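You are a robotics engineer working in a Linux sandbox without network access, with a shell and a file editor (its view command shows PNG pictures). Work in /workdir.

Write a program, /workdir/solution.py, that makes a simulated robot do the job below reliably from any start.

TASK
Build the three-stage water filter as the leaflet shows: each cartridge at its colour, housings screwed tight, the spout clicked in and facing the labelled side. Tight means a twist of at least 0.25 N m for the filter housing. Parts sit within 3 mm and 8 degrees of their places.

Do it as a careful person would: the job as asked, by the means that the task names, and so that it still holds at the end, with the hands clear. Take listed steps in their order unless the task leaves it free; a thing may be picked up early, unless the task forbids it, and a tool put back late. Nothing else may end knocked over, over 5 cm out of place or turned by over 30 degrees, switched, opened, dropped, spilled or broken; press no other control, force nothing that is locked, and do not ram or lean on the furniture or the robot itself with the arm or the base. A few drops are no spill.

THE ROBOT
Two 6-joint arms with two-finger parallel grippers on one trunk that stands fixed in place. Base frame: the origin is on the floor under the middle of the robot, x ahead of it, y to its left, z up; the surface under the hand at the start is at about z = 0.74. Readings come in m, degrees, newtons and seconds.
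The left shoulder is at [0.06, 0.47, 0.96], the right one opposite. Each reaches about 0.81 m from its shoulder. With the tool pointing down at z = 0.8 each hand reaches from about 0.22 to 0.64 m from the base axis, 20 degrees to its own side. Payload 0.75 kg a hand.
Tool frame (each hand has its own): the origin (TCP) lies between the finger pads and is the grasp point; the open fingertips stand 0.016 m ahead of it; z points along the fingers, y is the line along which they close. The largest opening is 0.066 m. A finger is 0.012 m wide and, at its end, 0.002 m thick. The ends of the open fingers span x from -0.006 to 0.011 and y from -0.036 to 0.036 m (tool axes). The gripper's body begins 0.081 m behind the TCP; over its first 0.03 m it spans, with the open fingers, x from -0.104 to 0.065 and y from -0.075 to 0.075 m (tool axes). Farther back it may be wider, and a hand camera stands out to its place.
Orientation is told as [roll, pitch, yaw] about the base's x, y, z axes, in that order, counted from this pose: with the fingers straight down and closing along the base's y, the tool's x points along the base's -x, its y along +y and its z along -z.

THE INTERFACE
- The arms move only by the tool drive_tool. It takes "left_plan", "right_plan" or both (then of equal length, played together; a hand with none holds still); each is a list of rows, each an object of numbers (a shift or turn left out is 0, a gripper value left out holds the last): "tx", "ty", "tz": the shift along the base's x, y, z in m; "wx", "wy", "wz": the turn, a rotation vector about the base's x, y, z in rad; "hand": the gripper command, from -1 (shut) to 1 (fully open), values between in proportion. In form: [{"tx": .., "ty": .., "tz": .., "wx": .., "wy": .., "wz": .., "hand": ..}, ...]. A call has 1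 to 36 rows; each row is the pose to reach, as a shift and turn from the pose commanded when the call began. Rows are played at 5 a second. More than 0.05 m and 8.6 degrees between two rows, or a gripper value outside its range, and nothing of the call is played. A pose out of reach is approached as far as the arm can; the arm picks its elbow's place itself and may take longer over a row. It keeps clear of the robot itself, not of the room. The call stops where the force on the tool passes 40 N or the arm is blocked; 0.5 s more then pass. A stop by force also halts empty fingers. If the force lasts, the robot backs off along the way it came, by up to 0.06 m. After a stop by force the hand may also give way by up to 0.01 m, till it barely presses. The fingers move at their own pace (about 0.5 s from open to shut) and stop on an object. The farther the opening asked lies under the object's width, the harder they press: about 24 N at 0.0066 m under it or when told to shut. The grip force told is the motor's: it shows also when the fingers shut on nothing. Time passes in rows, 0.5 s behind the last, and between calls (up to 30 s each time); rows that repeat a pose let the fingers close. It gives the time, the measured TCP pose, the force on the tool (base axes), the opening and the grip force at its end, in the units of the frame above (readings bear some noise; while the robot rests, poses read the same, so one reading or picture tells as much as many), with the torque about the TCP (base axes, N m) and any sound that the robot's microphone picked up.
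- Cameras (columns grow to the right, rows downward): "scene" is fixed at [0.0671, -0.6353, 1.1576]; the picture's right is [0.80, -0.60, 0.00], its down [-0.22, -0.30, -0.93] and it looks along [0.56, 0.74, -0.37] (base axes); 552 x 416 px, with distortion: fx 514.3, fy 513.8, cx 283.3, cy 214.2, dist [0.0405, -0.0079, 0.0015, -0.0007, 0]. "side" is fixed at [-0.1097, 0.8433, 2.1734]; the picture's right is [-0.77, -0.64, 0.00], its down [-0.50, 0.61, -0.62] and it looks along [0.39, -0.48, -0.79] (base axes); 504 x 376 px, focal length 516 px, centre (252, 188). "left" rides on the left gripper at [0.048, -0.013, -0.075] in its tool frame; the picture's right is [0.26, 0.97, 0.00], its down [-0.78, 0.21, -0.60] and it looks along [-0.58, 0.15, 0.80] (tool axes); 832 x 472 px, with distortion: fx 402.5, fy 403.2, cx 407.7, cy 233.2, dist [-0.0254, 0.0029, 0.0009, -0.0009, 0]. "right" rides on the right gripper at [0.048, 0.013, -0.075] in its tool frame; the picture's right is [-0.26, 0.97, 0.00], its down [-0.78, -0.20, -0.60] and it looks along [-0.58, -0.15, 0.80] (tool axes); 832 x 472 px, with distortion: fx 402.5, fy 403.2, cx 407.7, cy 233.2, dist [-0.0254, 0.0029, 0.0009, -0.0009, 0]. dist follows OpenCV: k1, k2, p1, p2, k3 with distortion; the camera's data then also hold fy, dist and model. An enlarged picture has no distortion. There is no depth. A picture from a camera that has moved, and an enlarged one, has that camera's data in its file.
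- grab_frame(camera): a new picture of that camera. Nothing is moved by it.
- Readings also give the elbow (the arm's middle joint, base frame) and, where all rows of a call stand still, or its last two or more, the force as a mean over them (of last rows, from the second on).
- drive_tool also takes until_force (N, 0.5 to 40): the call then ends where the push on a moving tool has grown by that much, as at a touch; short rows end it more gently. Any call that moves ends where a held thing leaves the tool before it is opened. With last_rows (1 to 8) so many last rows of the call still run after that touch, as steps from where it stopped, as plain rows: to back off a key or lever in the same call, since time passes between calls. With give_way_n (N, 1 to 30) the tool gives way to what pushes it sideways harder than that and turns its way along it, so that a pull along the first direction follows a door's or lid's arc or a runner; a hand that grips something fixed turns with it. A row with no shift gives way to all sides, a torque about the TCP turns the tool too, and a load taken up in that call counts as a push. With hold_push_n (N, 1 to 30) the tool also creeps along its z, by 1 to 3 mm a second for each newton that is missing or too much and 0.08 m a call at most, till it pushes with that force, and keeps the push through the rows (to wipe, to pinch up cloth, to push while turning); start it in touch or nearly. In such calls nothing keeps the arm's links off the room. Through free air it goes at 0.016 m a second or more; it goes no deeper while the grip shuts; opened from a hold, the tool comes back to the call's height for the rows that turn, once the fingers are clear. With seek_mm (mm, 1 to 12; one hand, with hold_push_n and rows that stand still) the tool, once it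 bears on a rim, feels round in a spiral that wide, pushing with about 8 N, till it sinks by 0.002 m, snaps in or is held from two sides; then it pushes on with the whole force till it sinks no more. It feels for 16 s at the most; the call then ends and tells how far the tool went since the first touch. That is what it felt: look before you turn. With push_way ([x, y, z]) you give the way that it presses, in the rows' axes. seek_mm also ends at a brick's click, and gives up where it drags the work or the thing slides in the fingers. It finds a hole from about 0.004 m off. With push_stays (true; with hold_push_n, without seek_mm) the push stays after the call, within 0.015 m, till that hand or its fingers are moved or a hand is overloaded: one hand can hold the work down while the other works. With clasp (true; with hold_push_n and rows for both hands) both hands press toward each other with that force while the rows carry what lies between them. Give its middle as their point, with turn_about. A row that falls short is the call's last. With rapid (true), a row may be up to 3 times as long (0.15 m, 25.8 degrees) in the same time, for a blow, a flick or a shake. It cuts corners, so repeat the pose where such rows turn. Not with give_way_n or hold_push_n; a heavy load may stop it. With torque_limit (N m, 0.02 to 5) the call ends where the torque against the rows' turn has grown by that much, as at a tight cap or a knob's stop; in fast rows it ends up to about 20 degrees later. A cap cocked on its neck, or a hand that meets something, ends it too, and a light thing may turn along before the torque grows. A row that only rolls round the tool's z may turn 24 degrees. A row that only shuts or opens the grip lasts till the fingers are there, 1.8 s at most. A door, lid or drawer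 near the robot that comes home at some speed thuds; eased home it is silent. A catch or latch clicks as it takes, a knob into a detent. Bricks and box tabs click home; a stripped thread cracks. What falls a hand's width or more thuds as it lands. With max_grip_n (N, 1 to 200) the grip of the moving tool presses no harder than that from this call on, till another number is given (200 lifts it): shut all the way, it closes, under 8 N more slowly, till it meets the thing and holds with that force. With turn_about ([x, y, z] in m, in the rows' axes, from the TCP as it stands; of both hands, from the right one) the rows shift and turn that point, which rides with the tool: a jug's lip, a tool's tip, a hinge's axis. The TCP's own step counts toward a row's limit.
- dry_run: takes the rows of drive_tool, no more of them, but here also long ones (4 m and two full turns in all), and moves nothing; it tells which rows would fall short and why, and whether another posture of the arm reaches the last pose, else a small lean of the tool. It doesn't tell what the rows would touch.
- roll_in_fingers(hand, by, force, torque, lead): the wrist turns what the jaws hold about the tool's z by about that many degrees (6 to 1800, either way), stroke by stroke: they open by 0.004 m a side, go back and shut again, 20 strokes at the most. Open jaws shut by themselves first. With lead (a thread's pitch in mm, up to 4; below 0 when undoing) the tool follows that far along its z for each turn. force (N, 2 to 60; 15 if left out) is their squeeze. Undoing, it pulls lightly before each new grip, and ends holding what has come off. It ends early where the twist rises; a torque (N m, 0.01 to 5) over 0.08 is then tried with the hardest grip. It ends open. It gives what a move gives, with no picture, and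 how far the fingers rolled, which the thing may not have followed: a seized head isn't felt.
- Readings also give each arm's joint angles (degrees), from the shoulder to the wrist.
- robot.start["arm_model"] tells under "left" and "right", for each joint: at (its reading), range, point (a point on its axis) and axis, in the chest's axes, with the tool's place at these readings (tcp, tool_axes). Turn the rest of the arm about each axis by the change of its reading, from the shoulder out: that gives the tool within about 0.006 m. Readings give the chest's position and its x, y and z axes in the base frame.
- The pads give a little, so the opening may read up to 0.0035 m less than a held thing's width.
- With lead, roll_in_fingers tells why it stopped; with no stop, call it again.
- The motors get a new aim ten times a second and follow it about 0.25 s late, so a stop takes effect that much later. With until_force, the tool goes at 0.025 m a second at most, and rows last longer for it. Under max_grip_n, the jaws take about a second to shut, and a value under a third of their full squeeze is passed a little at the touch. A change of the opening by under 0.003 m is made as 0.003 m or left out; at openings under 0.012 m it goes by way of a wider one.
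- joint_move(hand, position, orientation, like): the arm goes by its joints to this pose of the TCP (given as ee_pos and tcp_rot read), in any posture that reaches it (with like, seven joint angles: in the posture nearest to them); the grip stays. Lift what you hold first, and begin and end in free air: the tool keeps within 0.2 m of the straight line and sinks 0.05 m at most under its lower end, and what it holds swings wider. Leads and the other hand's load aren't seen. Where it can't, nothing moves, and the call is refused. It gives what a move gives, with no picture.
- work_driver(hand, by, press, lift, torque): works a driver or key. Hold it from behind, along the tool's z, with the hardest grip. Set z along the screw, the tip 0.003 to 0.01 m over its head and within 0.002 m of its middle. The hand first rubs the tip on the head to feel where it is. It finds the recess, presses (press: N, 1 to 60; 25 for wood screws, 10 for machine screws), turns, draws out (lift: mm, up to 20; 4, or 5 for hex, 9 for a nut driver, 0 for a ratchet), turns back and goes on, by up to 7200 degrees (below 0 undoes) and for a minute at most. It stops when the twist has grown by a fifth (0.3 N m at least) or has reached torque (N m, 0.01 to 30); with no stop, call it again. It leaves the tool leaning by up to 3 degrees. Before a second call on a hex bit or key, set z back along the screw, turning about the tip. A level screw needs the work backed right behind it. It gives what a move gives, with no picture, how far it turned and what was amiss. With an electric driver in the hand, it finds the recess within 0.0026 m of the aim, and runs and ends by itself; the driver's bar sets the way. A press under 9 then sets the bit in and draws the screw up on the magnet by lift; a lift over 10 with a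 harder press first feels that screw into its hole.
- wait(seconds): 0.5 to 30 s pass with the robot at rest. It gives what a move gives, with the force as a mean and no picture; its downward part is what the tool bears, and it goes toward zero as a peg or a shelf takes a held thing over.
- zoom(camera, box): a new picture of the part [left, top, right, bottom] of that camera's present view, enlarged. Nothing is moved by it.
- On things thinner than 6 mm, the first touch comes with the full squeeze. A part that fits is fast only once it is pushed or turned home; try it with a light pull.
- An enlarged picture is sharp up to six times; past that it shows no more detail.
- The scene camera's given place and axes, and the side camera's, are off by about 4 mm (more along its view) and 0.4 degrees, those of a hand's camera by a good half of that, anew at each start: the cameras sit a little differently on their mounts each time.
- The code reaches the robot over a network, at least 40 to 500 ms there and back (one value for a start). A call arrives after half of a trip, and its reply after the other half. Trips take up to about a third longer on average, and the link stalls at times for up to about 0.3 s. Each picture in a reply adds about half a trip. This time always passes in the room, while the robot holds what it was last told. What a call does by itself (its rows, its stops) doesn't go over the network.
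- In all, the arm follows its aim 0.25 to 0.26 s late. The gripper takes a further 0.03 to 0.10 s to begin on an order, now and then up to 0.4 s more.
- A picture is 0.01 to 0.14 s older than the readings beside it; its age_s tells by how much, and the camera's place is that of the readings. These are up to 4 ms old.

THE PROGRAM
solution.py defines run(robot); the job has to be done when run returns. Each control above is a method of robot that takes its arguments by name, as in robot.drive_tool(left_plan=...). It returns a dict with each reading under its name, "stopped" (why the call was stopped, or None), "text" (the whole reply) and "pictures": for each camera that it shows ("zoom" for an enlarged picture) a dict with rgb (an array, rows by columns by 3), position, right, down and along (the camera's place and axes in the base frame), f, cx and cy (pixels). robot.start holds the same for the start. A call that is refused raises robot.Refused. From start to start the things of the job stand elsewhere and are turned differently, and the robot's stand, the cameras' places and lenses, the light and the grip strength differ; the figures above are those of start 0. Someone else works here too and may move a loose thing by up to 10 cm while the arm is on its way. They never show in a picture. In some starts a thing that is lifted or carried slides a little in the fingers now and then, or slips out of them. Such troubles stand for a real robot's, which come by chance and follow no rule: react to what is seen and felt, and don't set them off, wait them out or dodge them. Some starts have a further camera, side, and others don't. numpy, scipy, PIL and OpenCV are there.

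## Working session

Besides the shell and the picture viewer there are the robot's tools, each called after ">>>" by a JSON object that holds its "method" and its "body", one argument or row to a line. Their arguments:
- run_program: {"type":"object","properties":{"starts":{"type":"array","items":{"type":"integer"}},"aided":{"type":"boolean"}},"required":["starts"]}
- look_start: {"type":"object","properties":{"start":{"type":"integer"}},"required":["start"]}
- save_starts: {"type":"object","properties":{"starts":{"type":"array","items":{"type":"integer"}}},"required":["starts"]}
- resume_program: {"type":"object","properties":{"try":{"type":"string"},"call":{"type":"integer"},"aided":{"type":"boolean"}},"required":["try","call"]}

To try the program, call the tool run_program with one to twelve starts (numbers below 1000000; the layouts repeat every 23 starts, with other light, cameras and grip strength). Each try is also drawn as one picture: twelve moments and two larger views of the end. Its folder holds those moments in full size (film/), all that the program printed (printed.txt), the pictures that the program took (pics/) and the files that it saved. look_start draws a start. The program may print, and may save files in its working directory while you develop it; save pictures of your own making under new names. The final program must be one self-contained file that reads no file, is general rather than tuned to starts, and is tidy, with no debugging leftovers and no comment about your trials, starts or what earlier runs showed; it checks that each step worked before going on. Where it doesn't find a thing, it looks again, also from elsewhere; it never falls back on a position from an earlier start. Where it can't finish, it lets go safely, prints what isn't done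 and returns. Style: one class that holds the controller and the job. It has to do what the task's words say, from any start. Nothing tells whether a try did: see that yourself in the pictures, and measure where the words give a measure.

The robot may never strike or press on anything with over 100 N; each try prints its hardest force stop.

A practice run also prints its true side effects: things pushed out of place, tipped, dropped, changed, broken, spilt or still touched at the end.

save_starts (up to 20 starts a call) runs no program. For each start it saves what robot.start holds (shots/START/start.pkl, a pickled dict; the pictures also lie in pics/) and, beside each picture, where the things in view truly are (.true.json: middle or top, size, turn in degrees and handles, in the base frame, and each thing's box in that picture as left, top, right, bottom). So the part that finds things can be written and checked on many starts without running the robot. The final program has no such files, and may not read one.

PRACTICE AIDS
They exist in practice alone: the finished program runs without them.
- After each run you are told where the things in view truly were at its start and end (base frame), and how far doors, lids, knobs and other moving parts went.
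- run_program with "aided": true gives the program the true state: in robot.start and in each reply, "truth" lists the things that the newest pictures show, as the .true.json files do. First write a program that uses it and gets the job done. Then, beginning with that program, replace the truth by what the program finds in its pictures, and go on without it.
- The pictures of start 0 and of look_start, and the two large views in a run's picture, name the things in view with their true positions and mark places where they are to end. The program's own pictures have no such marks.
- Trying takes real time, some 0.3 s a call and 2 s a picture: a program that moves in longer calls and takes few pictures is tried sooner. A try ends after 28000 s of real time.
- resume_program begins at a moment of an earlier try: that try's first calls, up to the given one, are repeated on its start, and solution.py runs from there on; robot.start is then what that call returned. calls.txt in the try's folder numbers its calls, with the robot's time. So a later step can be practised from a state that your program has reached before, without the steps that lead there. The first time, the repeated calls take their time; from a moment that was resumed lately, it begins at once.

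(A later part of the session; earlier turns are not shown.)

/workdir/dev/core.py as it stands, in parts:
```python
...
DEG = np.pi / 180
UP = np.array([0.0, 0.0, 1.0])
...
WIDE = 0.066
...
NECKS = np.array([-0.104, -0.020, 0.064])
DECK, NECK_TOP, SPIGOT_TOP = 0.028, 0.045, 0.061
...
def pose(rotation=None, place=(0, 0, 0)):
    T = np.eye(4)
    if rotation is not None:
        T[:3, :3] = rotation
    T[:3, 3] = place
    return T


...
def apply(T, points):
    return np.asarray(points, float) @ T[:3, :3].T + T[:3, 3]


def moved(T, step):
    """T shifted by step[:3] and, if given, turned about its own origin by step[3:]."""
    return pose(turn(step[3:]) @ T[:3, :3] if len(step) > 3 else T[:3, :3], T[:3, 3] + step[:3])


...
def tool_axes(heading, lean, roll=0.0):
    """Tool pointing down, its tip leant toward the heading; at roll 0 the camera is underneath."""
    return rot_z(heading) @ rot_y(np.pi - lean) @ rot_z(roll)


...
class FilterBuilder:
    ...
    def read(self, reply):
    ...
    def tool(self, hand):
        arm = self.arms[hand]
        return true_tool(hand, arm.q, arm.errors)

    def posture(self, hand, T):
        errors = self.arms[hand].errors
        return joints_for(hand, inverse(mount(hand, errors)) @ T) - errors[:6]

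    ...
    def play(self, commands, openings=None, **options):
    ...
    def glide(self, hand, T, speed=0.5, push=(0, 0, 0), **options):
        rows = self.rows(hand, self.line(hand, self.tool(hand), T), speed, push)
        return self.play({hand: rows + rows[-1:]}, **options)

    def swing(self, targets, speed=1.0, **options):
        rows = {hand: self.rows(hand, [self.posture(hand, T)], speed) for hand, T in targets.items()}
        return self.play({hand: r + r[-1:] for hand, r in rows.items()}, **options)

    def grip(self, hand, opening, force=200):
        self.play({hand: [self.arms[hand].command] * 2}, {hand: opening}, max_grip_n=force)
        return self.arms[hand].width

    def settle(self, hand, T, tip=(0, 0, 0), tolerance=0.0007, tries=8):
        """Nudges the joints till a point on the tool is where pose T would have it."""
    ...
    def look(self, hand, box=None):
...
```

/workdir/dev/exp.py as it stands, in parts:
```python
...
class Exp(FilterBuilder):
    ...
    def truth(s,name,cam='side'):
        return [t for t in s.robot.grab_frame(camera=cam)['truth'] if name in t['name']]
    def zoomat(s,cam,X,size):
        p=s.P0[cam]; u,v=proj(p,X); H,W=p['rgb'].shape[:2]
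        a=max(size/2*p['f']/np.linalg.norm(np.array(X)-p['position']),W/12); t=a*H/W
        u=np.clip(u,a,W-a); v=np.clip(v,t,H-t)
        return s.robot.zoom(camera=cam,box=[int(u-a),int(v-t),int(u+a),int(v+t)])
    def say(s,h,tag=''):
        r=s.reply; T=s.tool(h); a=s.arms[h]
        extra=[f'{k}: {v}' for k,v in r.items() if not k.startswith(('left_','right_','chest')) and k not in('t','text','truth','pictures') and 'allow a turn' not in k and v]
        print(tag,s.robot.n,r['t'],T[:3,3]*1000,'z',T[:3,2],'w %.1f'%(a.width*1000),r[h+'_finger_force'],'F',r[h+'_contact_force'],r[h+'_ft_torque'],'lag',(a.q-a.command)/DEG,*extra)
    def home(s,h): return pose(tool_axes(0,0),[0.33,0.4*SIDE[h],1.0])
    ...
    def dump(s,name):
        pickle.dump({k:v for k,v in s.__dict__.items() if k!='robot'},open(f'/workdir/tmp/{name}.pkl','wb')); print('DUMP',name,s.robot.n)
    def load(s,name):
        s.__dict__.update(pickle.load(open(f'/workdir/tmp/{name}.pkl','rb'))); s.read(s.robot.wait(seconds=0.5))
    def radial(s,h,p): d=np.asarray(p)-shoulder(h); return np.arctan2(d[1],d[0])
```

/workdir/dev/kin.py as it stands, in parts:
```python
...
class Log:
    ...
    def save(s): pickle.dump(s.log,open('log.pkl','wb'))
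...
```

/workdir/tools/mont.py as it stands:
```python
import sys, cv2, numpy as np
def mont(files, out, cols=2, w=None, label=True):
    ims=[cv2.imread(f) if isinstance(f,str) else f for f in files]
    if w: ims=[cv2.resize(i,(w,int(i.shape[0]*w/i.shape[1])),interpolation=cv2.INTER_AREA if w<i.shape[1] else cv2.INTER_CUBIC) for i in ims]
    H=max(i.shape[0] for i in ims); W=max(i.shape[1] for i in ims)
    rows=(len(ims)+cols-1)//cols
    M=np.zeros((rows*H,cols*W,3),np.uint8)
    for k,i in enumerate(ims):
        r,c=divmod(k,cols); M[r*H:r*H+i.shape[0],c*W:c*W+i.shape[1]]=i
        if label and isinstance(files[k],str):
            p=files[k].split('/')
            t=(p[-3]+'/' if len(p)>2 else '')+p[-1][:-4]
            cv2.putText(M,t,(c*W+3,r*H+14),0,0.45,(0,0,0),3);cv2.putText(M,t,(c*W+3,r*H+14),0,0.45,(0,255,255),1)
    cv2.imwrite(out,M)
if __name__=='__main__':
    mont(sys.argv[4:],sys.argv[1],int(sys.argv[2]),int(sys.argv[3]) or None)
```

View /workdir/tmp/a.png

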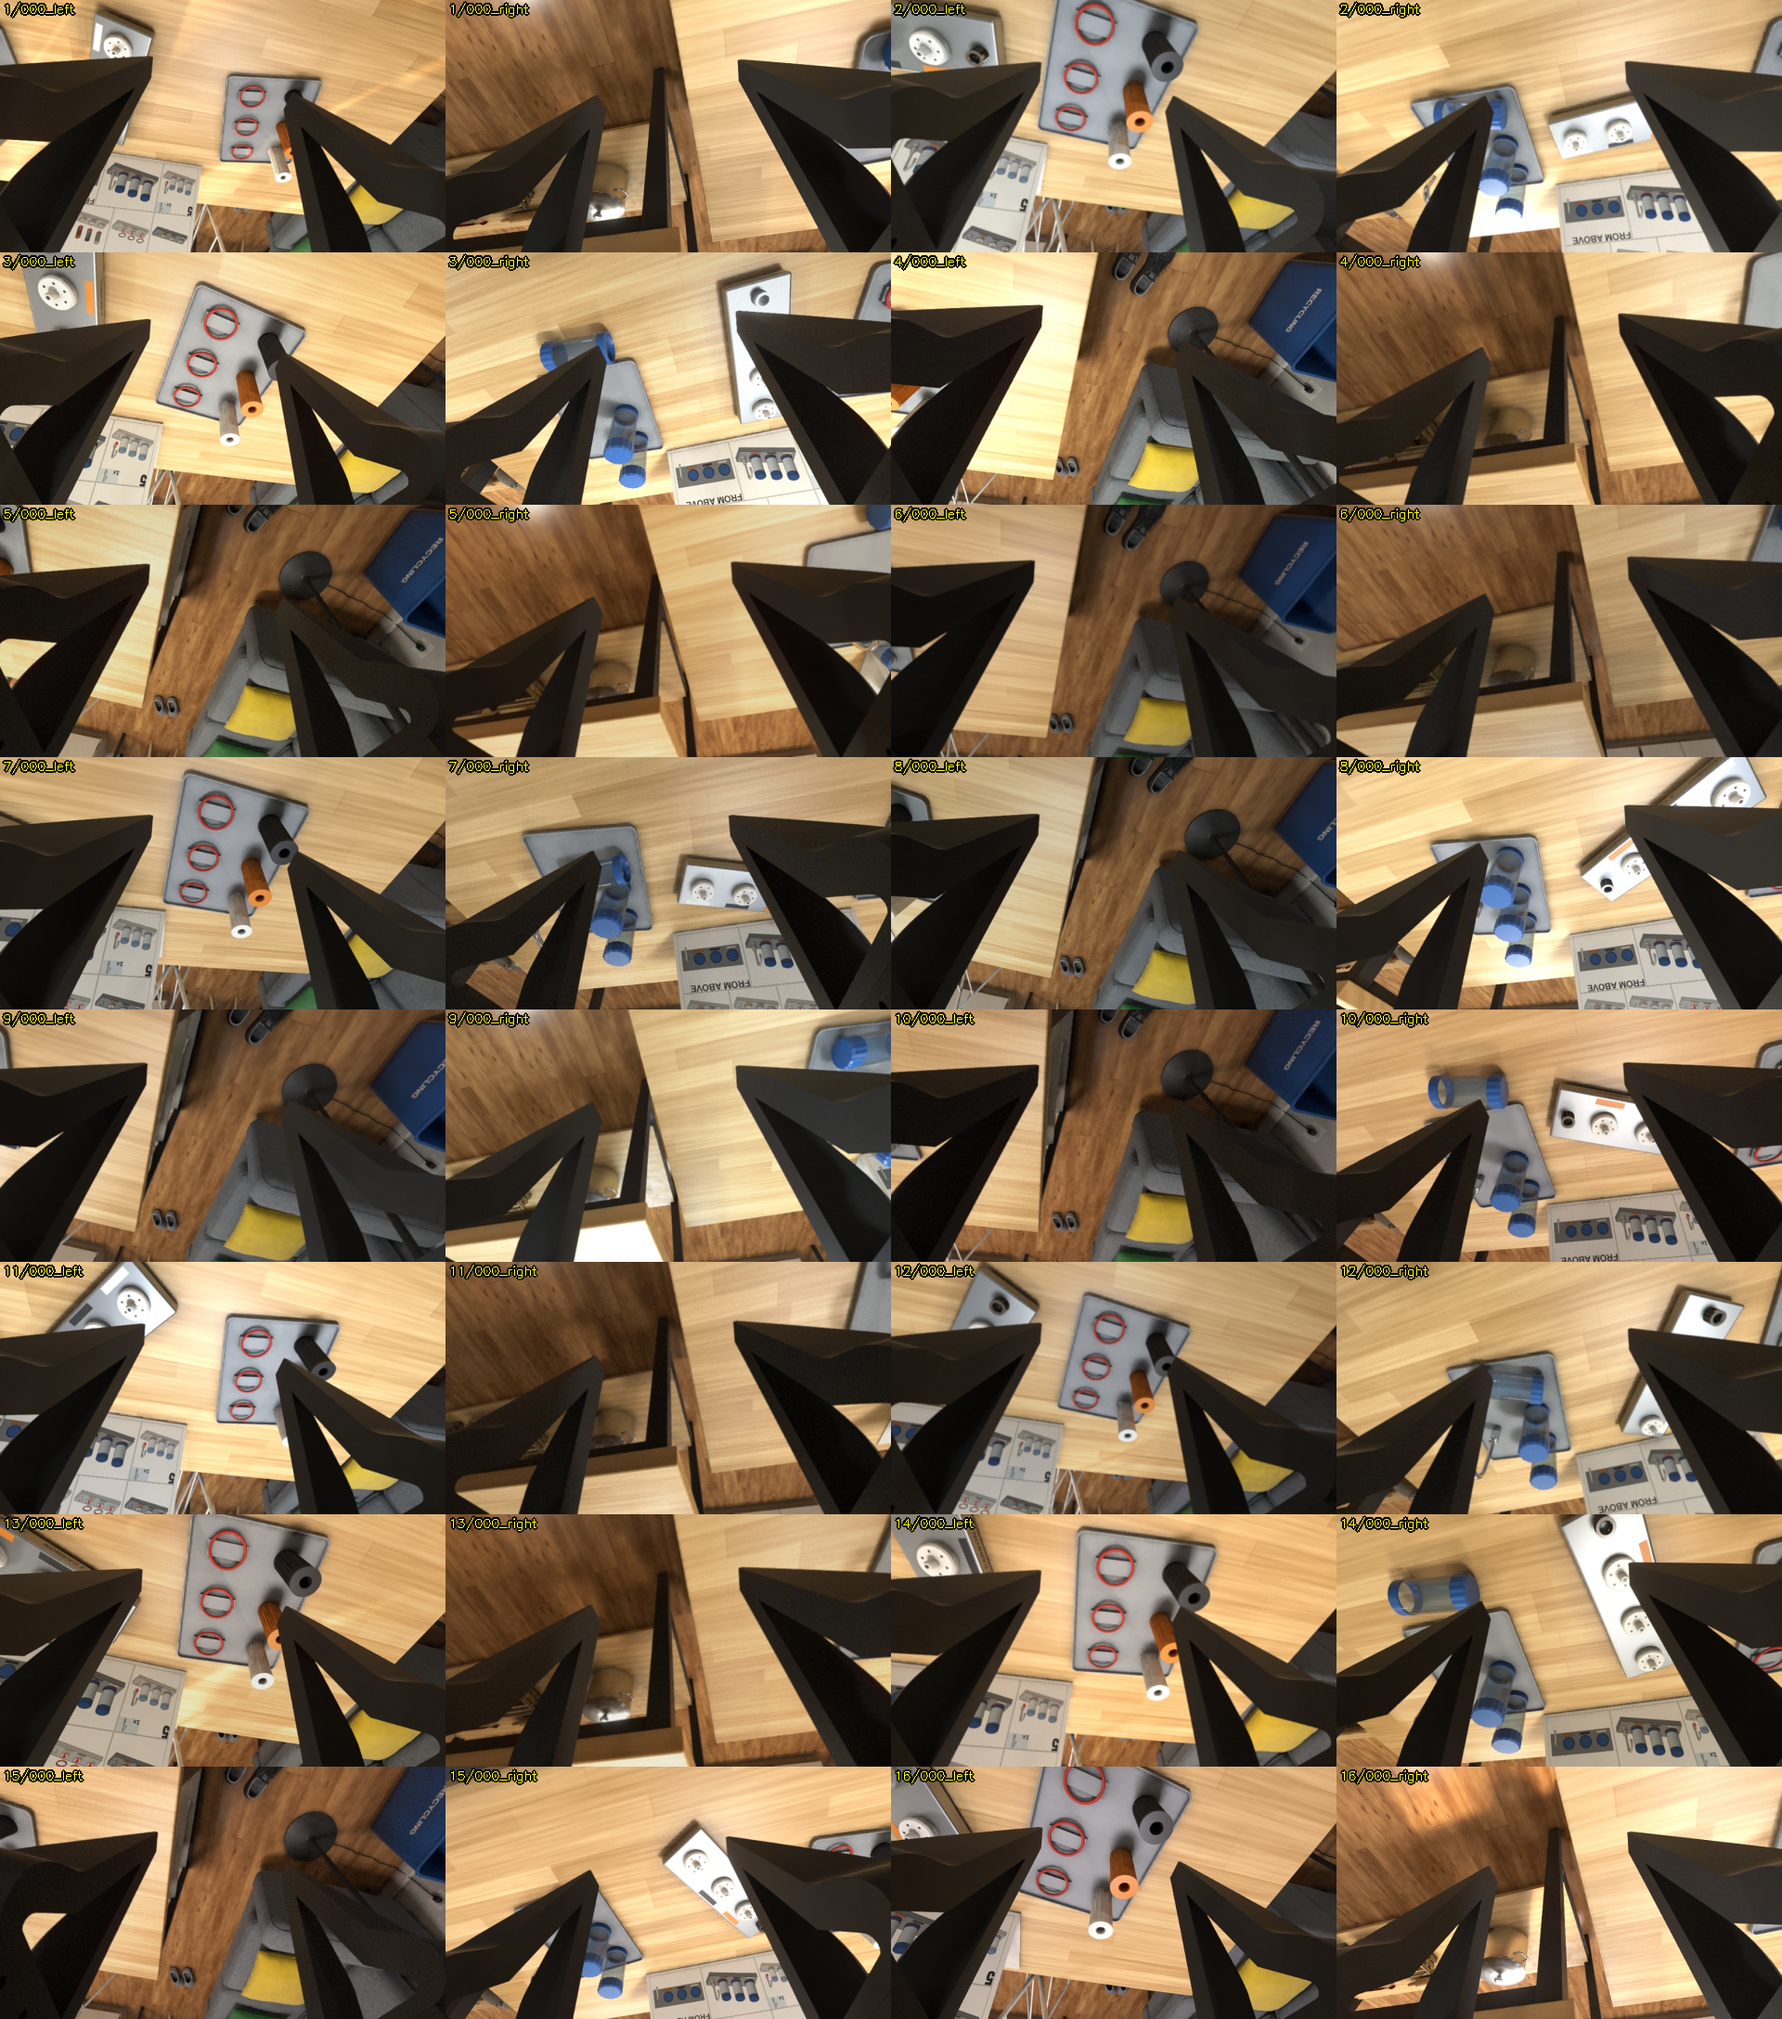

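```bash
cd /workdir; cat > solution.py <<'E'
import sys; sys.path.insert(0,'/workdir/dev')
from exp import *
def run(robot):
    c=Exp(robot); c.load('b14')
    def hz(): print('   ',[(t['name'][-7:],t['centre'],t['yaw'],t['tilt'],t['foot_top_z']) for t in c.truth('') if t['name'][-4:] in('sing','ring','pout') and abs(t['centre'][1])<0.15])
    try:
        h='right'
        print(c.robot.dry_run(right_plan=[dict(tx=0.01),dict(tx=1.0)])['text'])
        for p,hd,ln,rl in (((0.5,-0.45,0.93),60,20,0),((0.5,-0.42,0.97),70,5,0),((0.47,-0.32,0.95),0,10,0),((0.5,-0.25,0.97),-50,5,0),((0.58,-0.33,0.96),10,10,0)):
            T=pose(tool_axes(hd*DEG,ln*DEG,rl*DEG),p); c.swing({h:T}); c.look(h)
        p=np.array([0.583,-0.226,0.859-0.011]); R=tool_axes(c.radial(h,p),20*DEG); tip=np.array([0.001,0,0.004]); T=pose(R,p-R@tip)
        c.swing({h:moved(T,[0,0,0.08])}); c.look(h); c.glide(h,moved(T,[0,0,.03]),0.3); print(c.settle(h,moved(T,[0,0,.03]))); c.look(h); c.glide(h,T,0.2); c.say(h); c.look(h)
        c.grip(h,0); c.say(h,'grip'); c.glide(h,moved(T,[-0.03,0,.17])); c.say(h); c.look(h)
        p=apply(c.base,[NECKS[2],0,NECK_TOP+0.104]); R=tool_axes(c.radial(h,p),20*DEG); T=pose(R,p-R@tip); foot=tip-0.104*R[2]
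        c.glide(h,moved(T,[0,0,.125])); c.glide(h,moved(T,[0,0,.102]),.3); print(c.settle(h,moved(T,[0,0,.102]),foot))
        c.glide(h,moved(T,[0,0,.01]),0.2); print(c.settle(h,moved(T,[0,0,.01]),foot)); c.say(h,'low'); hz()
        c.glide(h,moved(T,[0,0,-.006]),0.1); c.say(h,'down'); hz(); c.zoomat('scene',p-0.1*UP,0.15)
        c.glide(h,c.tool(h)); c.grip(h,WIDE); c.glide(h,moved(T,[0,0,0.08])); hz(); c.zoomat('scene',p-0.1*UP,0.15); c.swing({h:c.home(h)})
        h='left'
        p=apply(c.base,[NECKS[2],0,NECK_TOP+0.1]); R=tool_axes(c.radial(h,p),2*DEG); T=pose(R,p-R@tip); print(c.posture(h,T)/DEG)
        c.swing({h:pose(tool_axes(c.radial(h,p),15*DEG),p+0.07*UP)}); c.glide(h,T,0.2); print(c.settle(h,T)); c.say(h); c.look(h); c.dump('f14')
        for k in range(5):
            c.read(c.robot.roll_in_fingers(hand=h,by=180,force=20,torque=0.35,lead=3)); c.say(h,'roll'); hz(); c.zoomat('scene',p-0.1*UP,0.15)
    finally: c.robot.save()
E
```

```text
(no output)
```

>>> {"method": "resume_program", "body": {
  "try": "008_start14",
  "call": 205,
  "aided": true
}}

```text
start 14: the program ran to its end; ended at 603 s after 84 calls; force stops 0; side effects: none; picture: runs/011_start14/film.png
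truly, at the start (base frame, m): filter base middle [0.475, 0.031, 0.77], turned -166.0 degrees; sealing ring middle [0.47, 0.277, 0.753], turned -86.0 degrees; white filter cartridge middle [0.639, 0.385, 0.79], turned -86.0 degrees; sealing ring middle [0.558, 0.284, 0.753], turned -86.0 degrees; black filter cartridge middle [0.463, 0.372, 0.79], turned -86.0 degrees; sealing ring middle [0.646, 0.29, 0.753], turned -86.0 degrees; orange filter cartridge middle [0.551, 0.378, 0.79], turned -86.0 degrees; filter housing middle [0.395, -0.257, 0.768], turned -97.0 degrees; filter housing middle [0.583, -0.226, 0.801], turned -90.0 degrees; filter housing middle [0.671, -0.225, 0.801], turned -90.0 degrees; filter spout middle [0.583, -0.326, 0.818], turned -90.0 degrees; cartridge tray middle [0.555, 0.329, 0.747], turned -86.0 degrees; housing tray middle [0.584, -0.271, 0.751], turned -90.0 degrees
truly, at the end (base frame, m): filter base middle [0.475, 0.03, 0.77], turned -166.0 degrees; sealing ring middle [0.417, 0.015, 0.771], turned -78.0 degrees; white filter cartridge middle [0.618, -0.056, 0.759], turned 136.0 degrees; sealing ring middle [0.559, 0.284, 0.753], turned -75.0 degrees; black filter cartridge middle [0.499, 0.036, 0.831], turned -116.0 degrees; sealing ring middle [0.571, 0.045, 0.783], turned -61.0 degrees; orange filter cartridge middle [0.417, 0.016, 0.831], turned -126.0 degrees; filter housing middle [0.395, -0.257, 0.768], turned -97.0 degrees; filter housing middle [0.417, 0.015, 0.837], turned 120.0 degrees; filter housing middle [0.671, -0.225, 0.801], turned -90.0 degrees; filter spout middle [0.583, -0.326, 0.818], turned -90.0 degrees; housing tray middle [0.584, -0.271, 0.751], turned -90.0 degrees; cartridge tray middle [0.555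, 0.33, 0.747], turned -85.0 degrees; water filter leaflet middle [0.836, 0.031, 0.873], turned -89.0 degrees
 ('housing', [0.417, 0.015, 0.84], -59.0, 0, [0.782, 0.897])]
[-51.9   50.91  41.75  -0.34  84.61  -2.77]
(np.float64(0.0006654190671696193), 8)
 68 391.0 [414.92  16.21 889.18] z [ 0.02 -0.03 -1.  ] w 66.0 0.0 F [-1.7, 1.5, 1.7] [0.12, 0.01, -0.08] lag [ 0.26  0.47 -0.85  0.22  0.81  0.39]
DUMP f14 69
roll 70 424.9 [413.98  16.46 884.1 ] z [ 0.01 -0.01 -1.  ] w 66.0 0.0 F [-2.2, 4.7, -2.5] [-0.07, -0.09, 0.09] lag [  0.21   1.33  -1.53   0.2    1.45 148.22] fingers rolled: 180.0 strokes: 3
    [('ng ring', [0.417, 0.015, 0.771], -78.0, 0, [0.769, 0.774]), ('ng ring', [0.571, 0.045, 0.783], -61.0, 23, [0.765, 0.8]), ('housing', [0.417, 0.015, 0.838], 121.0, 0, [0.78, 0.895])]
roll 73 474.3 [415.36  13.47 852.24] z [ 0.01 -0.   -1.  ] w 55.0 18.0 F [10.9, -12.3, 6.3] [0.05, 0.28, 0.39] lag [ -0.08   4.14  -0.84   0.82  -1.56 177.29] stopped: the arm has no room for the strokes fingers rolled: 3.0 strokes: 3
    [('ng ring', [0.417, 0.015, 0.771], -78.0, 0, [0.769, 0.774]), ('ng ring', [0.571, 0.045, 0.783], -61.0, 23, [0.765, 0.8]), ('housing', [0.417, 0.015, 0.837], 121.0, 0, [0.78, 0.895])]
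roll 76 520.6 [415.78  12.84 833.15] z [ 0.01  0.03 -1.  ] w 55.0 18.0 F [6.5, -9.5, 5.7] [0.26, 0.02, 0.27] lag [ -0.42   7.57  -3.83   1.8   -0.27 177.31] stopped: the arm has no room for the strokes fingers rolled: 3.0 strokes: 3
    [('ng ring', [0.417, 0.015, 0.771], -78.0, 0, [0.769, 0.774]), ('ng ring', [0.571, 0.045, 0.783], -61.0, 23, [0.765, 0.8]), ('housing', [0.417, 0.015, 0.837], 120.0, 0, [0.78, 0.895])]
roll 79 566.9 [413.62  16.38 832.75] z [-0.    0.07 -1.  ] w 65.8 0.0 F [-2.6, 2.6, -1.6] [-0.1, -0.14, 0.17] lag [ -0.59   8.57  -5.64   2.4    2.42 177.29] stopped: the force on the tool changed by as much as was asked; the commanded pose is now the measured one fingers rolled: 2.0 strokes: 2
    [('ng ring', [0.417, 0.015, 0.771], -78.0, 0, [0.769, 0.774]), ('ng ring', [0.571, 0.045, 0.783], -61.0, 23, [0.765, 0.8]), ('housing', [0.417, 0.015, 0.837], 120.0, 0, [0.78, 0.895])]
roll 82 602.4 [412.26  17.11 840.63] z [ 0.01  0.08 -1.  ] w 66.0 0.1 F [1.4, -1.2, 0.1] [0.01, -0.02, 0.15] lag [ -1.03   8.49  -6.94   3.48   4.38 177.29] stopped: the force on the tool changed by as much as was asked; the commanded pose is now the measured one fingers rolled: 1.0 strokes: 1
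    [('ng ring', [0.417, 0.015, 0.771], -78.0, 0, [0.769, 0.774]), ('ng ring', [0.571, 0.045, 0.783], -61.0, 23, [0.765, 0.8]), ('housing', [0.417, 0.015, 0.837], 120.0, 0, [0.78, 0.895])]
```

```bash
cd /workdir; cut -c1-330 runs/011_start14/printed.txt | head -24; ls runs/011_start14/pics/*.png | xargs -n1 basename | tr '\n' ' '
```

```text
right hand would fall short: row 2 (row 2: the arm is stretched; short by 0.716 m and 0.0 degrees; no clear posture reaches the last pose from here)
(np.float64(0.004205121730073368), 8)
 25 331.8 [ 580.15 -228.91  851.87] z [ 0.31  0.13 -0.94] w 66.0 0.0 F [-0.3, -1.1, 2.5] [0.02, 0.13, -0.02] lag [-0.04  0.14  0.71 -0.39  0.64  0.21]
grip 27 333.4 [ 581.14 -227.51  851.86] z [ 0.31  0.14 -0.94] w 54.8 25.9 F [0.1, 0.7, 3.2] [-0.04, -0.08, -0.05] lag [ 0.03  0.16  0.8  -0.31  0.03  0.17]
 28 336.5 [ 551.41 -230.57 1019.09] z [ 0.3   0.14 -0.94] w 54.8 25.7 F [1.6, 0.0, -5.8] [0.04, -0.11, 0.11] lag [-0.53  1.72  1.76 -0.02  0.17 -0.85]
(np.float64(0.00243468229652862), 8)
(np.float64(0.0016312654431825913), 8)
low 48 363.9 [414.01  15.07 903.18] z [ 0.2   0.27 -0.94] w 54.5 25.6 F [-4.2, -8.3, -1.0] [0.01, 0.01, 0.0] lag [-0.01 -0.03  2.09 -0.31 -0.15 -0.38]
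    [('ng ring', [0.417, 0.016, 0.779], -79.0, 14, [0.767, 0.79]), ('ng ring', [0.571, 0.045, 0.783], -61.0, 23, [0.765, 0.8]), ('housing', [0.417, 0.015, 0.85], -59.0, 0, [0.792, 0.908])]
down 50 366.7 [413.25  15.26 892.95] z [ 0.21  0.28 -0.94] w 54.5 25.0 F [2.1, 4.5, 11.3] [-0.32, 0.29, 0.03] lag [ 0.08 -0.33  0.64 -0.24  0.32 -0.36]
    [('ng ring', [0.417, 0.015, 0.771], -78.0, 0, [0.769, 0.774]), ('ng ring', [0.571, 0.045, 0.783], -61.0, 23, [0.765, 0.8]), ('housing', [0.417, 0.015, 0.839], -59.0, 0, [0.782, 0.897])]
    [('ng ring', [0.417, 0.015, 0.771], -78.0, 0, [0.769, 0.774]), ('ng ring', [0.571, 0.045, 0.783], -61.0, 23, [0.765, 0.8]), ('housing', [0.417, 0.015, 0.84], -59.0, 0, [0.782, 0.897])]
[-51.9   50.91  41.75  -0.34  84.61  -2.77]
(np.float64(0.0006654190671696193), 8)
 68 391.0 [414.92  16.21 889.18] z [ 0.02 -0.03 -1.  ] w 66.0 0.0 F [-1.7, 1.5, 1.7] [0.12, 0.01, -0.08] lag [ 0.26  0.47 -0.85  0.22  0.81  0.39]
DUMP f14 69
roll 70 424.9 [413.98  16.46 884.1 ] z [ 0.01 -0.01 -1.  ] w 66.0 0.0 F [-2.2, 4.7, -2.5] [-0.07, -0.09, 0.09] lag [  0.21   1.33  -1.53   0.2    1.45 148.22] fingers rolled: 180.0 strokes: 3
    [('ng ring', [0.417, 0.015, 0.771], -78.0, 0, [0.769, 0.774]), ('ng ring', [0.571, 0.045, 0.783], -61.0, 23, [0.765, 0.8]), ('housing', [0.417, 0.015, 0.838], 121.0, 0, [0.78, 0.895])]
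roll 73 474.3 [415.36  13.47 852.24] z [ 0.01 -0.   -1.  ] w 55.0 18.0 F [10.9, -12.3, 6.3] [0.05, 0.28, 0.39] lag [ -0.08   4.14  -0.84   0.82  -1.56 177.29] stopped: the arm has no room for the strokes fingers rolled: 3.0 strokes: 3
    [('ng ring', [0.417, 0.015, 0.771], -78.0, 0, [0.769, 0.774]), ('ng ring', [0.571, 0.045, 0.783], -61.0, 23, [0.765, 0.8]), ('housing', [0.417, 0.015, 0.837], 121.0, 0, [0.78, 0.895])]
roll 76 520.6 [415.78  12.84 833.15] z [ 0.01  0.03 -1.  ] w 55.0 18.0 F [6.5, -9.5, 5.7] [0.26, 0.02, 0.27] lag [ -0.42   7.57  -3.83   1.8   -0.27 177.31] stopped: the arm has no room for the strokes fingers rolled: 3.0 strokes: 3
    [('ng ring', [0.417, 0.015, 0.771], -78.0, 0, [0.769, 0.774]), ('ng ring', [0.571, 0.045, 0.783], -61.0, 23, [0.765, 0.8]), ('housing', [0.417, 0.015, 0.837], 120.0, 0, [0.78, 0.895])]
roll 79 566.9 [413.62  16.38 832.75] z [-0.    0.07 -1.  ] w 65.8 0.0 F [-2.6, 2.6, -1.6] [-0.1, -0.14, 0.17] lag [ -0.59   8.57  -5.64   2.4    2.42 177.29] stopped: the force on the tool changed by as much as was asked; the commanded pose is now the measured one fingers rolled: 2.0 strokes: 2
    [('ng ring', [0.417, 0.015, 0.771], -78.0, 0, [0.769, 0.774]), ('ng ring', [0.571, 0.045, 0.783], -61.0, 23, [0.765, 0.8]), ('housing', [0.417, 0.015, 0.837], 120.0, 0, [0.78, 0.895])]
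243_side.png 247_right.png 249_right.png 252_right.png 254_right.png 256_right.png 258_right.png 269_right.png 271_right.png 274_right.png 296_side.png 298_side.png 299_zoom.png 303_side.png 304_zoom.png 317_left.png 320_side.png 321_zoom.png 324_side.png 325_zoom.png 328_side.png 329_zoom.png 332_side.png 333_zoom.png 336_side.png 337_zoom.png 
```

View /workdir/runs/011_start14/film.png

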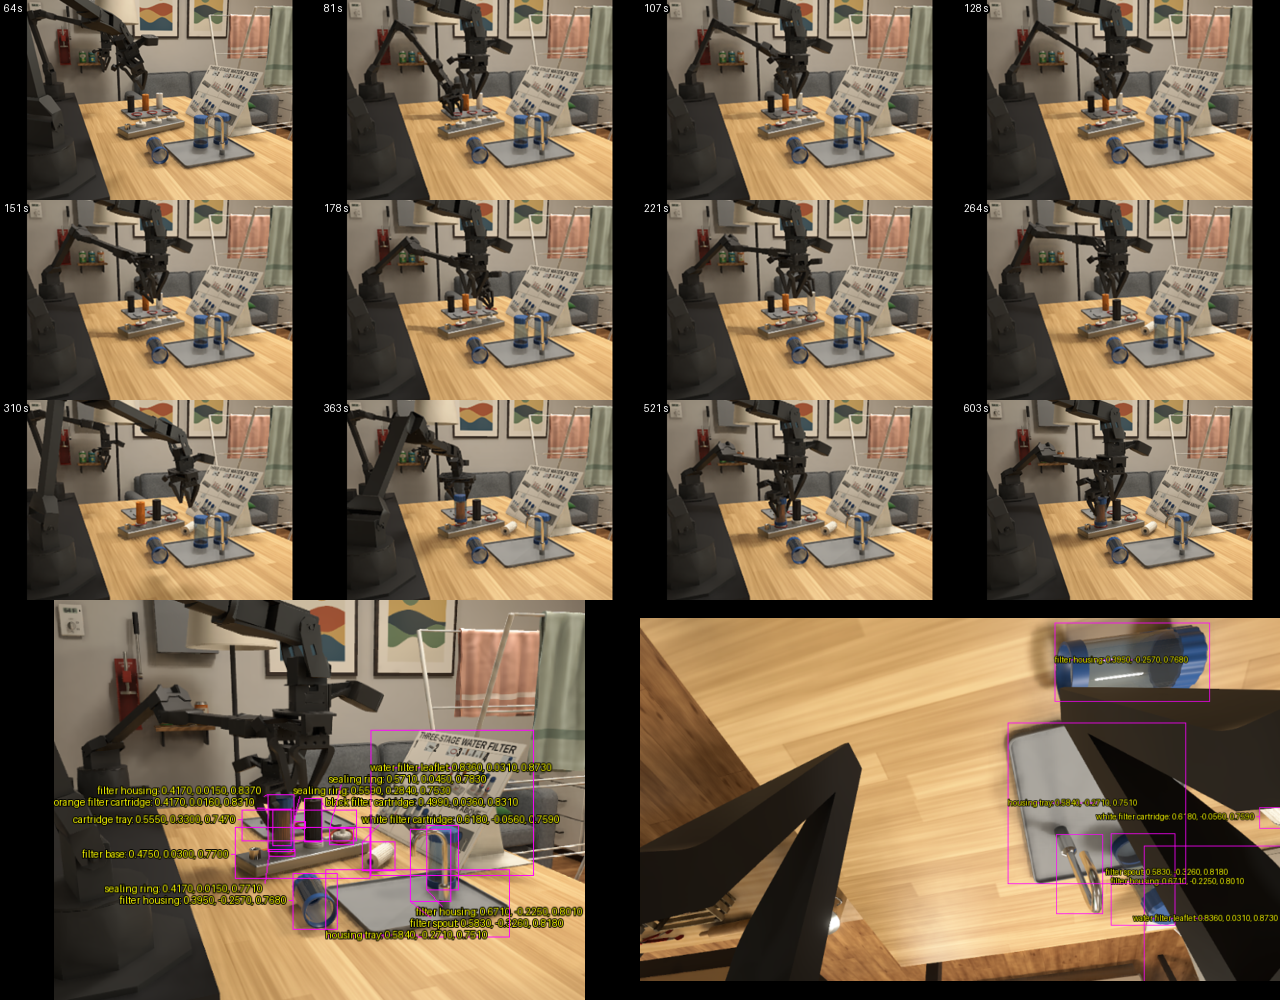

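```bash
cd /workdir
cat > solution.py <<'E'
import sys; sys.path.insert(0,'/workdir/dev')
from exp import *
def run(robot):
    c=Exp(robot); c.load('a14')
    def hz(): return [(t['centre'],t['yaw'],t['tilt'],t['foot_top_z']) for t in c.truth('') if t['name'][-4:] in('sing','ring','pout') and abs(t['centre'][1])<0.15]
    try:
        h='right'
        p=np.array([0.583,-0.226,0.859-0.011]); R=tool_axes(c.radial(h,p),20*DEG); tip=np.array([0.001,0,0.004]); T=pose(R,p-R@tip)
        c.swing({h:moved(T,[0,0,0.1])}); c.glide(h,moved(T,[0,0,.03]),0.3); print(c.settle(h,moved(T,[0,0,.03]))); c.glide(h,T,0.2); c.say(h)
        c.grip(h,0); c.glide(h,moved(T,[-0.03,0,.1]))
        p=apply(c.base,[NECKS[2],0,NECK_TOP+0.104]); R=tool_axes(c.radial(h,p),20*DEG); T=pose(R,p-R@tip); foot=tip-0.104*R[2]
        c.glide(h,moved(T,[0,0,.06]))
        c.glide(h,moved(T,[0,0,.01]),0.2); print(c.settle(h,moved(T,[0,0,.01]),foot))
        c.glide(h,moved(T,[0,0,-.006]),0.1); c.say(h,'down'); print(hz())
        c.glide(h,c.tool(h)); c.grip(h,WIDE); c.glide(h,moved(T,[0,0,0.08])); c.swing({h:c.home(h)})
        h='left'; a=c.arms[h]
        p=apply(c.base,[NECKS[2],0,NECK_TOP+0.103]); R=tool_axes(c.radial(h,p),0,-150*DEG); T=pose(R,p-R@tip); print(c.posture(h,T)/DEG)
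        c.swing({h:pose(tool_axes(c.radial(h,p),15*DEG,-150*DEG),p+0.07*UP)}); c.glide(h,T,0.2); print(c.settle(h,T))
        def roll(by,step=12):
            n=int(abs(by)/step+0.99); c.play({h:[a.command+np.eye(6)[5]*by*DEG*k/n for k in list(range(1,n+1))+[n]]})
        done=False
        for k in range(5):
            c.grip(h,0); tot=0
            for j in range(6):
                roll(50); tot+=50; r=c.reply; lag=(a.q-a.command)[5]/DEG
                print(k,j,'z %.1f'%(c.tool(h)[2,3]*1000),'w',a.width,r[h+'_contact_force'],r[h+'_ft_torque'][2],'lag %.1f'%lag,hz())
                if r['stopped']: done=True; break
            c.grip(h,WIDE)
            if done: break
            roll(-tot,20); c.settle(h,moved(T,[0,0,-0.002*min(k+1,4)]),tries=2)
        c.zoomat('scene',p-0.1*UP,0.15)
        c.glide(h,pose(tool_axes(c.radial(h,p),15*DEG,a.q[5]),p+0.07*UP)); c.swing({h:c.home(h)})
    finally: c.robot.save()
E
python - <<'E'
import sys; sys.path.insert(0,'tools')
from mont import mont
import glob
F=sorted(glob.glob('runs/011_start14/pics/*_right.png'))
mont(F[:6]+F[7:9],'tmp/a.png',2,832)
E
```

```text
(no output)
```

>>> {"method": "resume_program", "body": {
  "try": "007_start14",
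  "call": 42,
  "aided": true
}}

```text
start 14: the program ran to its end; ended at 178 s after 72 calls; force stops 0; side effects: none; picture: runs/012_start14/film.png
truly, at the start (base frame, m): filter base middle [0.475, 0.031, 0.77], turned -166.0 degrees; sealing ring middle [0.47, 0.277, 0.753], turned -86.0 degrees; white filter cartridge middle [0.639, 0.385, 0.79], turned -86.0 degrees; sealing ring middle [0.558, 0.284, 0.753], turned -86.0 degrees; black filter cartridge middle [0.463, 0.372, 0.79], turned -86.0 degrees; sealing ring middle [0.646, 0.29, 0.753], turned -86.0 degrees; orange filter cartridge middle [0.551, 0.378, 0.79], turned -86.0 degrees; filter housing middle [0.395, -0.257, 0.768], turned -97.0 degrees; filter housing middle [0.583, -0.226, 0.801], turned -90.0 degrees; filter housing middle [0.671, -0.225, 0.801], turned -90.0 degrees; filter spout middle [0.583, -0.326, 0.818], turned -90.0 degrees; cartridge tray middle [0.555, 0.329, 0.747], turned -86.0 degrees; housing tray middle [0.584, -0.271, 0.751], turned -90.0 degrees
truly, at the end (base frame, m): filter base middle [0.472, 0.032, 0.77], turned -167.0 degrees; sealing ring middle [0.47, 0.277, 0.753], turned -86.0 degrees; white filter cartridge middle [0.639, 0.385, 0.79], turned -86.0 degrees; sealing ring middle [0.558, 0.284, 0.753], turned -86.0 degrees; black filter cartridge middle [0.463, 0.372, 0.79], turned -86.0 degrees; sealing ring middle [0.646, 0.29, 0.753], turned -86.0 degrees; orange filter cartridge middle [0.551, 0.378, 0.79], turned -86.0 degrees; filter housing middle [0.395, -0.257, 0.768], turned -97.0 degrees; filter housing middle [0.413, 0.018, 0.832], turned -74.0 degrees; filter housing middle [0.671, -0.225, 0.801], turned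 -90.0 degrees; filter spout middle [0.583, -0.326, 0.818], turned -90.0 degrees; cartridge tray middle [0.555, 0.329, 0.747], turned -86.0 degrees; housing tray middle [0.584, -0.271, 0.751], turned -90.0 degrees
(np.float64(0.0006789899092912101), 0)
 4 74.7 [ 582.68 -226.87  852.93] z [ 0.31  0.14 -0.94] w 66.0 0.1 F [0.6, -0.1, 2.0] [0.0, 0.12, 0.03] lag [-0.13  0.29  0.38 -0.02  0.13 -0.14]
(np.float64(0.00047838113637382564), 6)
down 15 95.0 [414.8   17.46 890.22] z [ 0.21  0.28 -0.94] w 54.5 25.1 F [-1.4, 0.3, 6.3] [-0.45, -0.18, -0.12] lag [ 0.2   0.32  0.03 -0.36  0.11 -0.33]
[([0.417, 0.016, 0.84], -59.0, 0, [0.782, 0.897])]
[ -51.85   52.93   37.29   -0.34   89.04 -152.72]
(np.float64(0.0006821731581925805), 1)
0 0 z 890.6 w 0.0542 [3.2, -4.6, 0.1] 0.14 lag -0.5 [([0.417, 0.016, 0.839], -108.0, 0, [0.782, 0.897])]
0 1 z 890.1 w 0.0542 [-14.6, 18.8, -11.8] 0.15 lag -0.4 [([0.416, 0.018, 0.839], -158.0, 0, [0.781, 0.896])]
0 2 z 889.6 w 0.0542 [-4.2, 6.0, -3.0] 0.13 lag -0.4 [([0.416, 0.019, 0.838], 152.0, 0, [0.781, 0.896])]
0 3 z 889.3 w 0.0542 [4.3, -6.5, -0.9] 0.15 lag -0.4 [([0.416, 0.019, 0.837], 102.0, 0, [0.78, 0.895])]
0 4 z 888.9 w 0.0542 [-16.1, 19.6, -6.9] 0.17 lag -0.3 [([0.416, 0.018, 0.837], 52.0, 0, [0.779, 0.895])]
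0 5 z 888.1 w 0.0542 [-5.1, 5.2, -2.3] 0.12 lag -0.2 [([0.416, 0.018, 0.836], 2.0, 0, [0.779, 0.894])]
1 0 z 886.9 w 0.055 [-12.4, 16.6, 0.1] 0.14 lag -0.3 [([0.416, 0.018, 0.836], -47.0, 0, [0.778, 0.893])]
1 1 z 886.4 w 0.055 [-8.0, 10.1, -0.8] 0.11 lag -0.3 [([0.416, 0.018, 0.835], -97.0, 0, [0.778, 0.893])]
1 2 z 885.9 w 0.055 [-10.1, 12.1, -0.2] 0.15 lag -0.5 [([0.416, 0.018, 0.835], -147.0, 0, [0.777, 0.892])]
1 3 z 885.6 w 0.055 [-4.0, 4.2, 0.1] 0.15 lag -0.4 [([0.416, 0.018, 0.834], 163.0, 0, [0.777, 0.892])]
1 4 z 885.5 w 0.0548 [-13.8, 18.2, -0.4] 0.13 lag -0.4 [([0.416, 0.018, 0.834], 114.0, 0, [0.776, 0.891])]
1 5 z 885.0 w 0.0545 [7.1, -8.6, 3.6] 0.14 lag -0.2 [([0.416, 0.018, 0.833], 64.0, 0, [0.776, 0.891])]
2 0 z 887.4 w 0.0553 [-14.4, 16.5, -5.6] 0.14 lag -0.5 [([0.416, 0.018, 0.833], 15.0, 0, [0.775, 0.89])]
2 1 z 886.8 w 0.0553 [0.9, -1.3, 0.0] 0.12 lag -0.3 [([0.416, 0.018, 0.832], -36.0, 0, [0.774, 0.889])]
2 2 z 886.7 w 0.0545 [-11.3, 13.7, -4.0] 0.46 lag -1.0 [([0.416, 0.019, 0.832], -76.0, 0, [0.774, 0.889])]
2 3 z 889.1 w 0.0535 [-7.9, 12.0, 0.4] 0.36 lag -0.8 [([0.416, 0.016, 0.833], -76.0, 2, [0.774, 0.891])]
STOP stopped in row 6 (left hand): the held thing left the tool; the commanded pose is now the measured one
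2 4 z 890.2 w 0.0 [4.0, -4.0, -0.5] 0.0 lag 0.0 [([0.413, 0.018, 0.832], -73.0, 0, [0.774, 0.889])]
```

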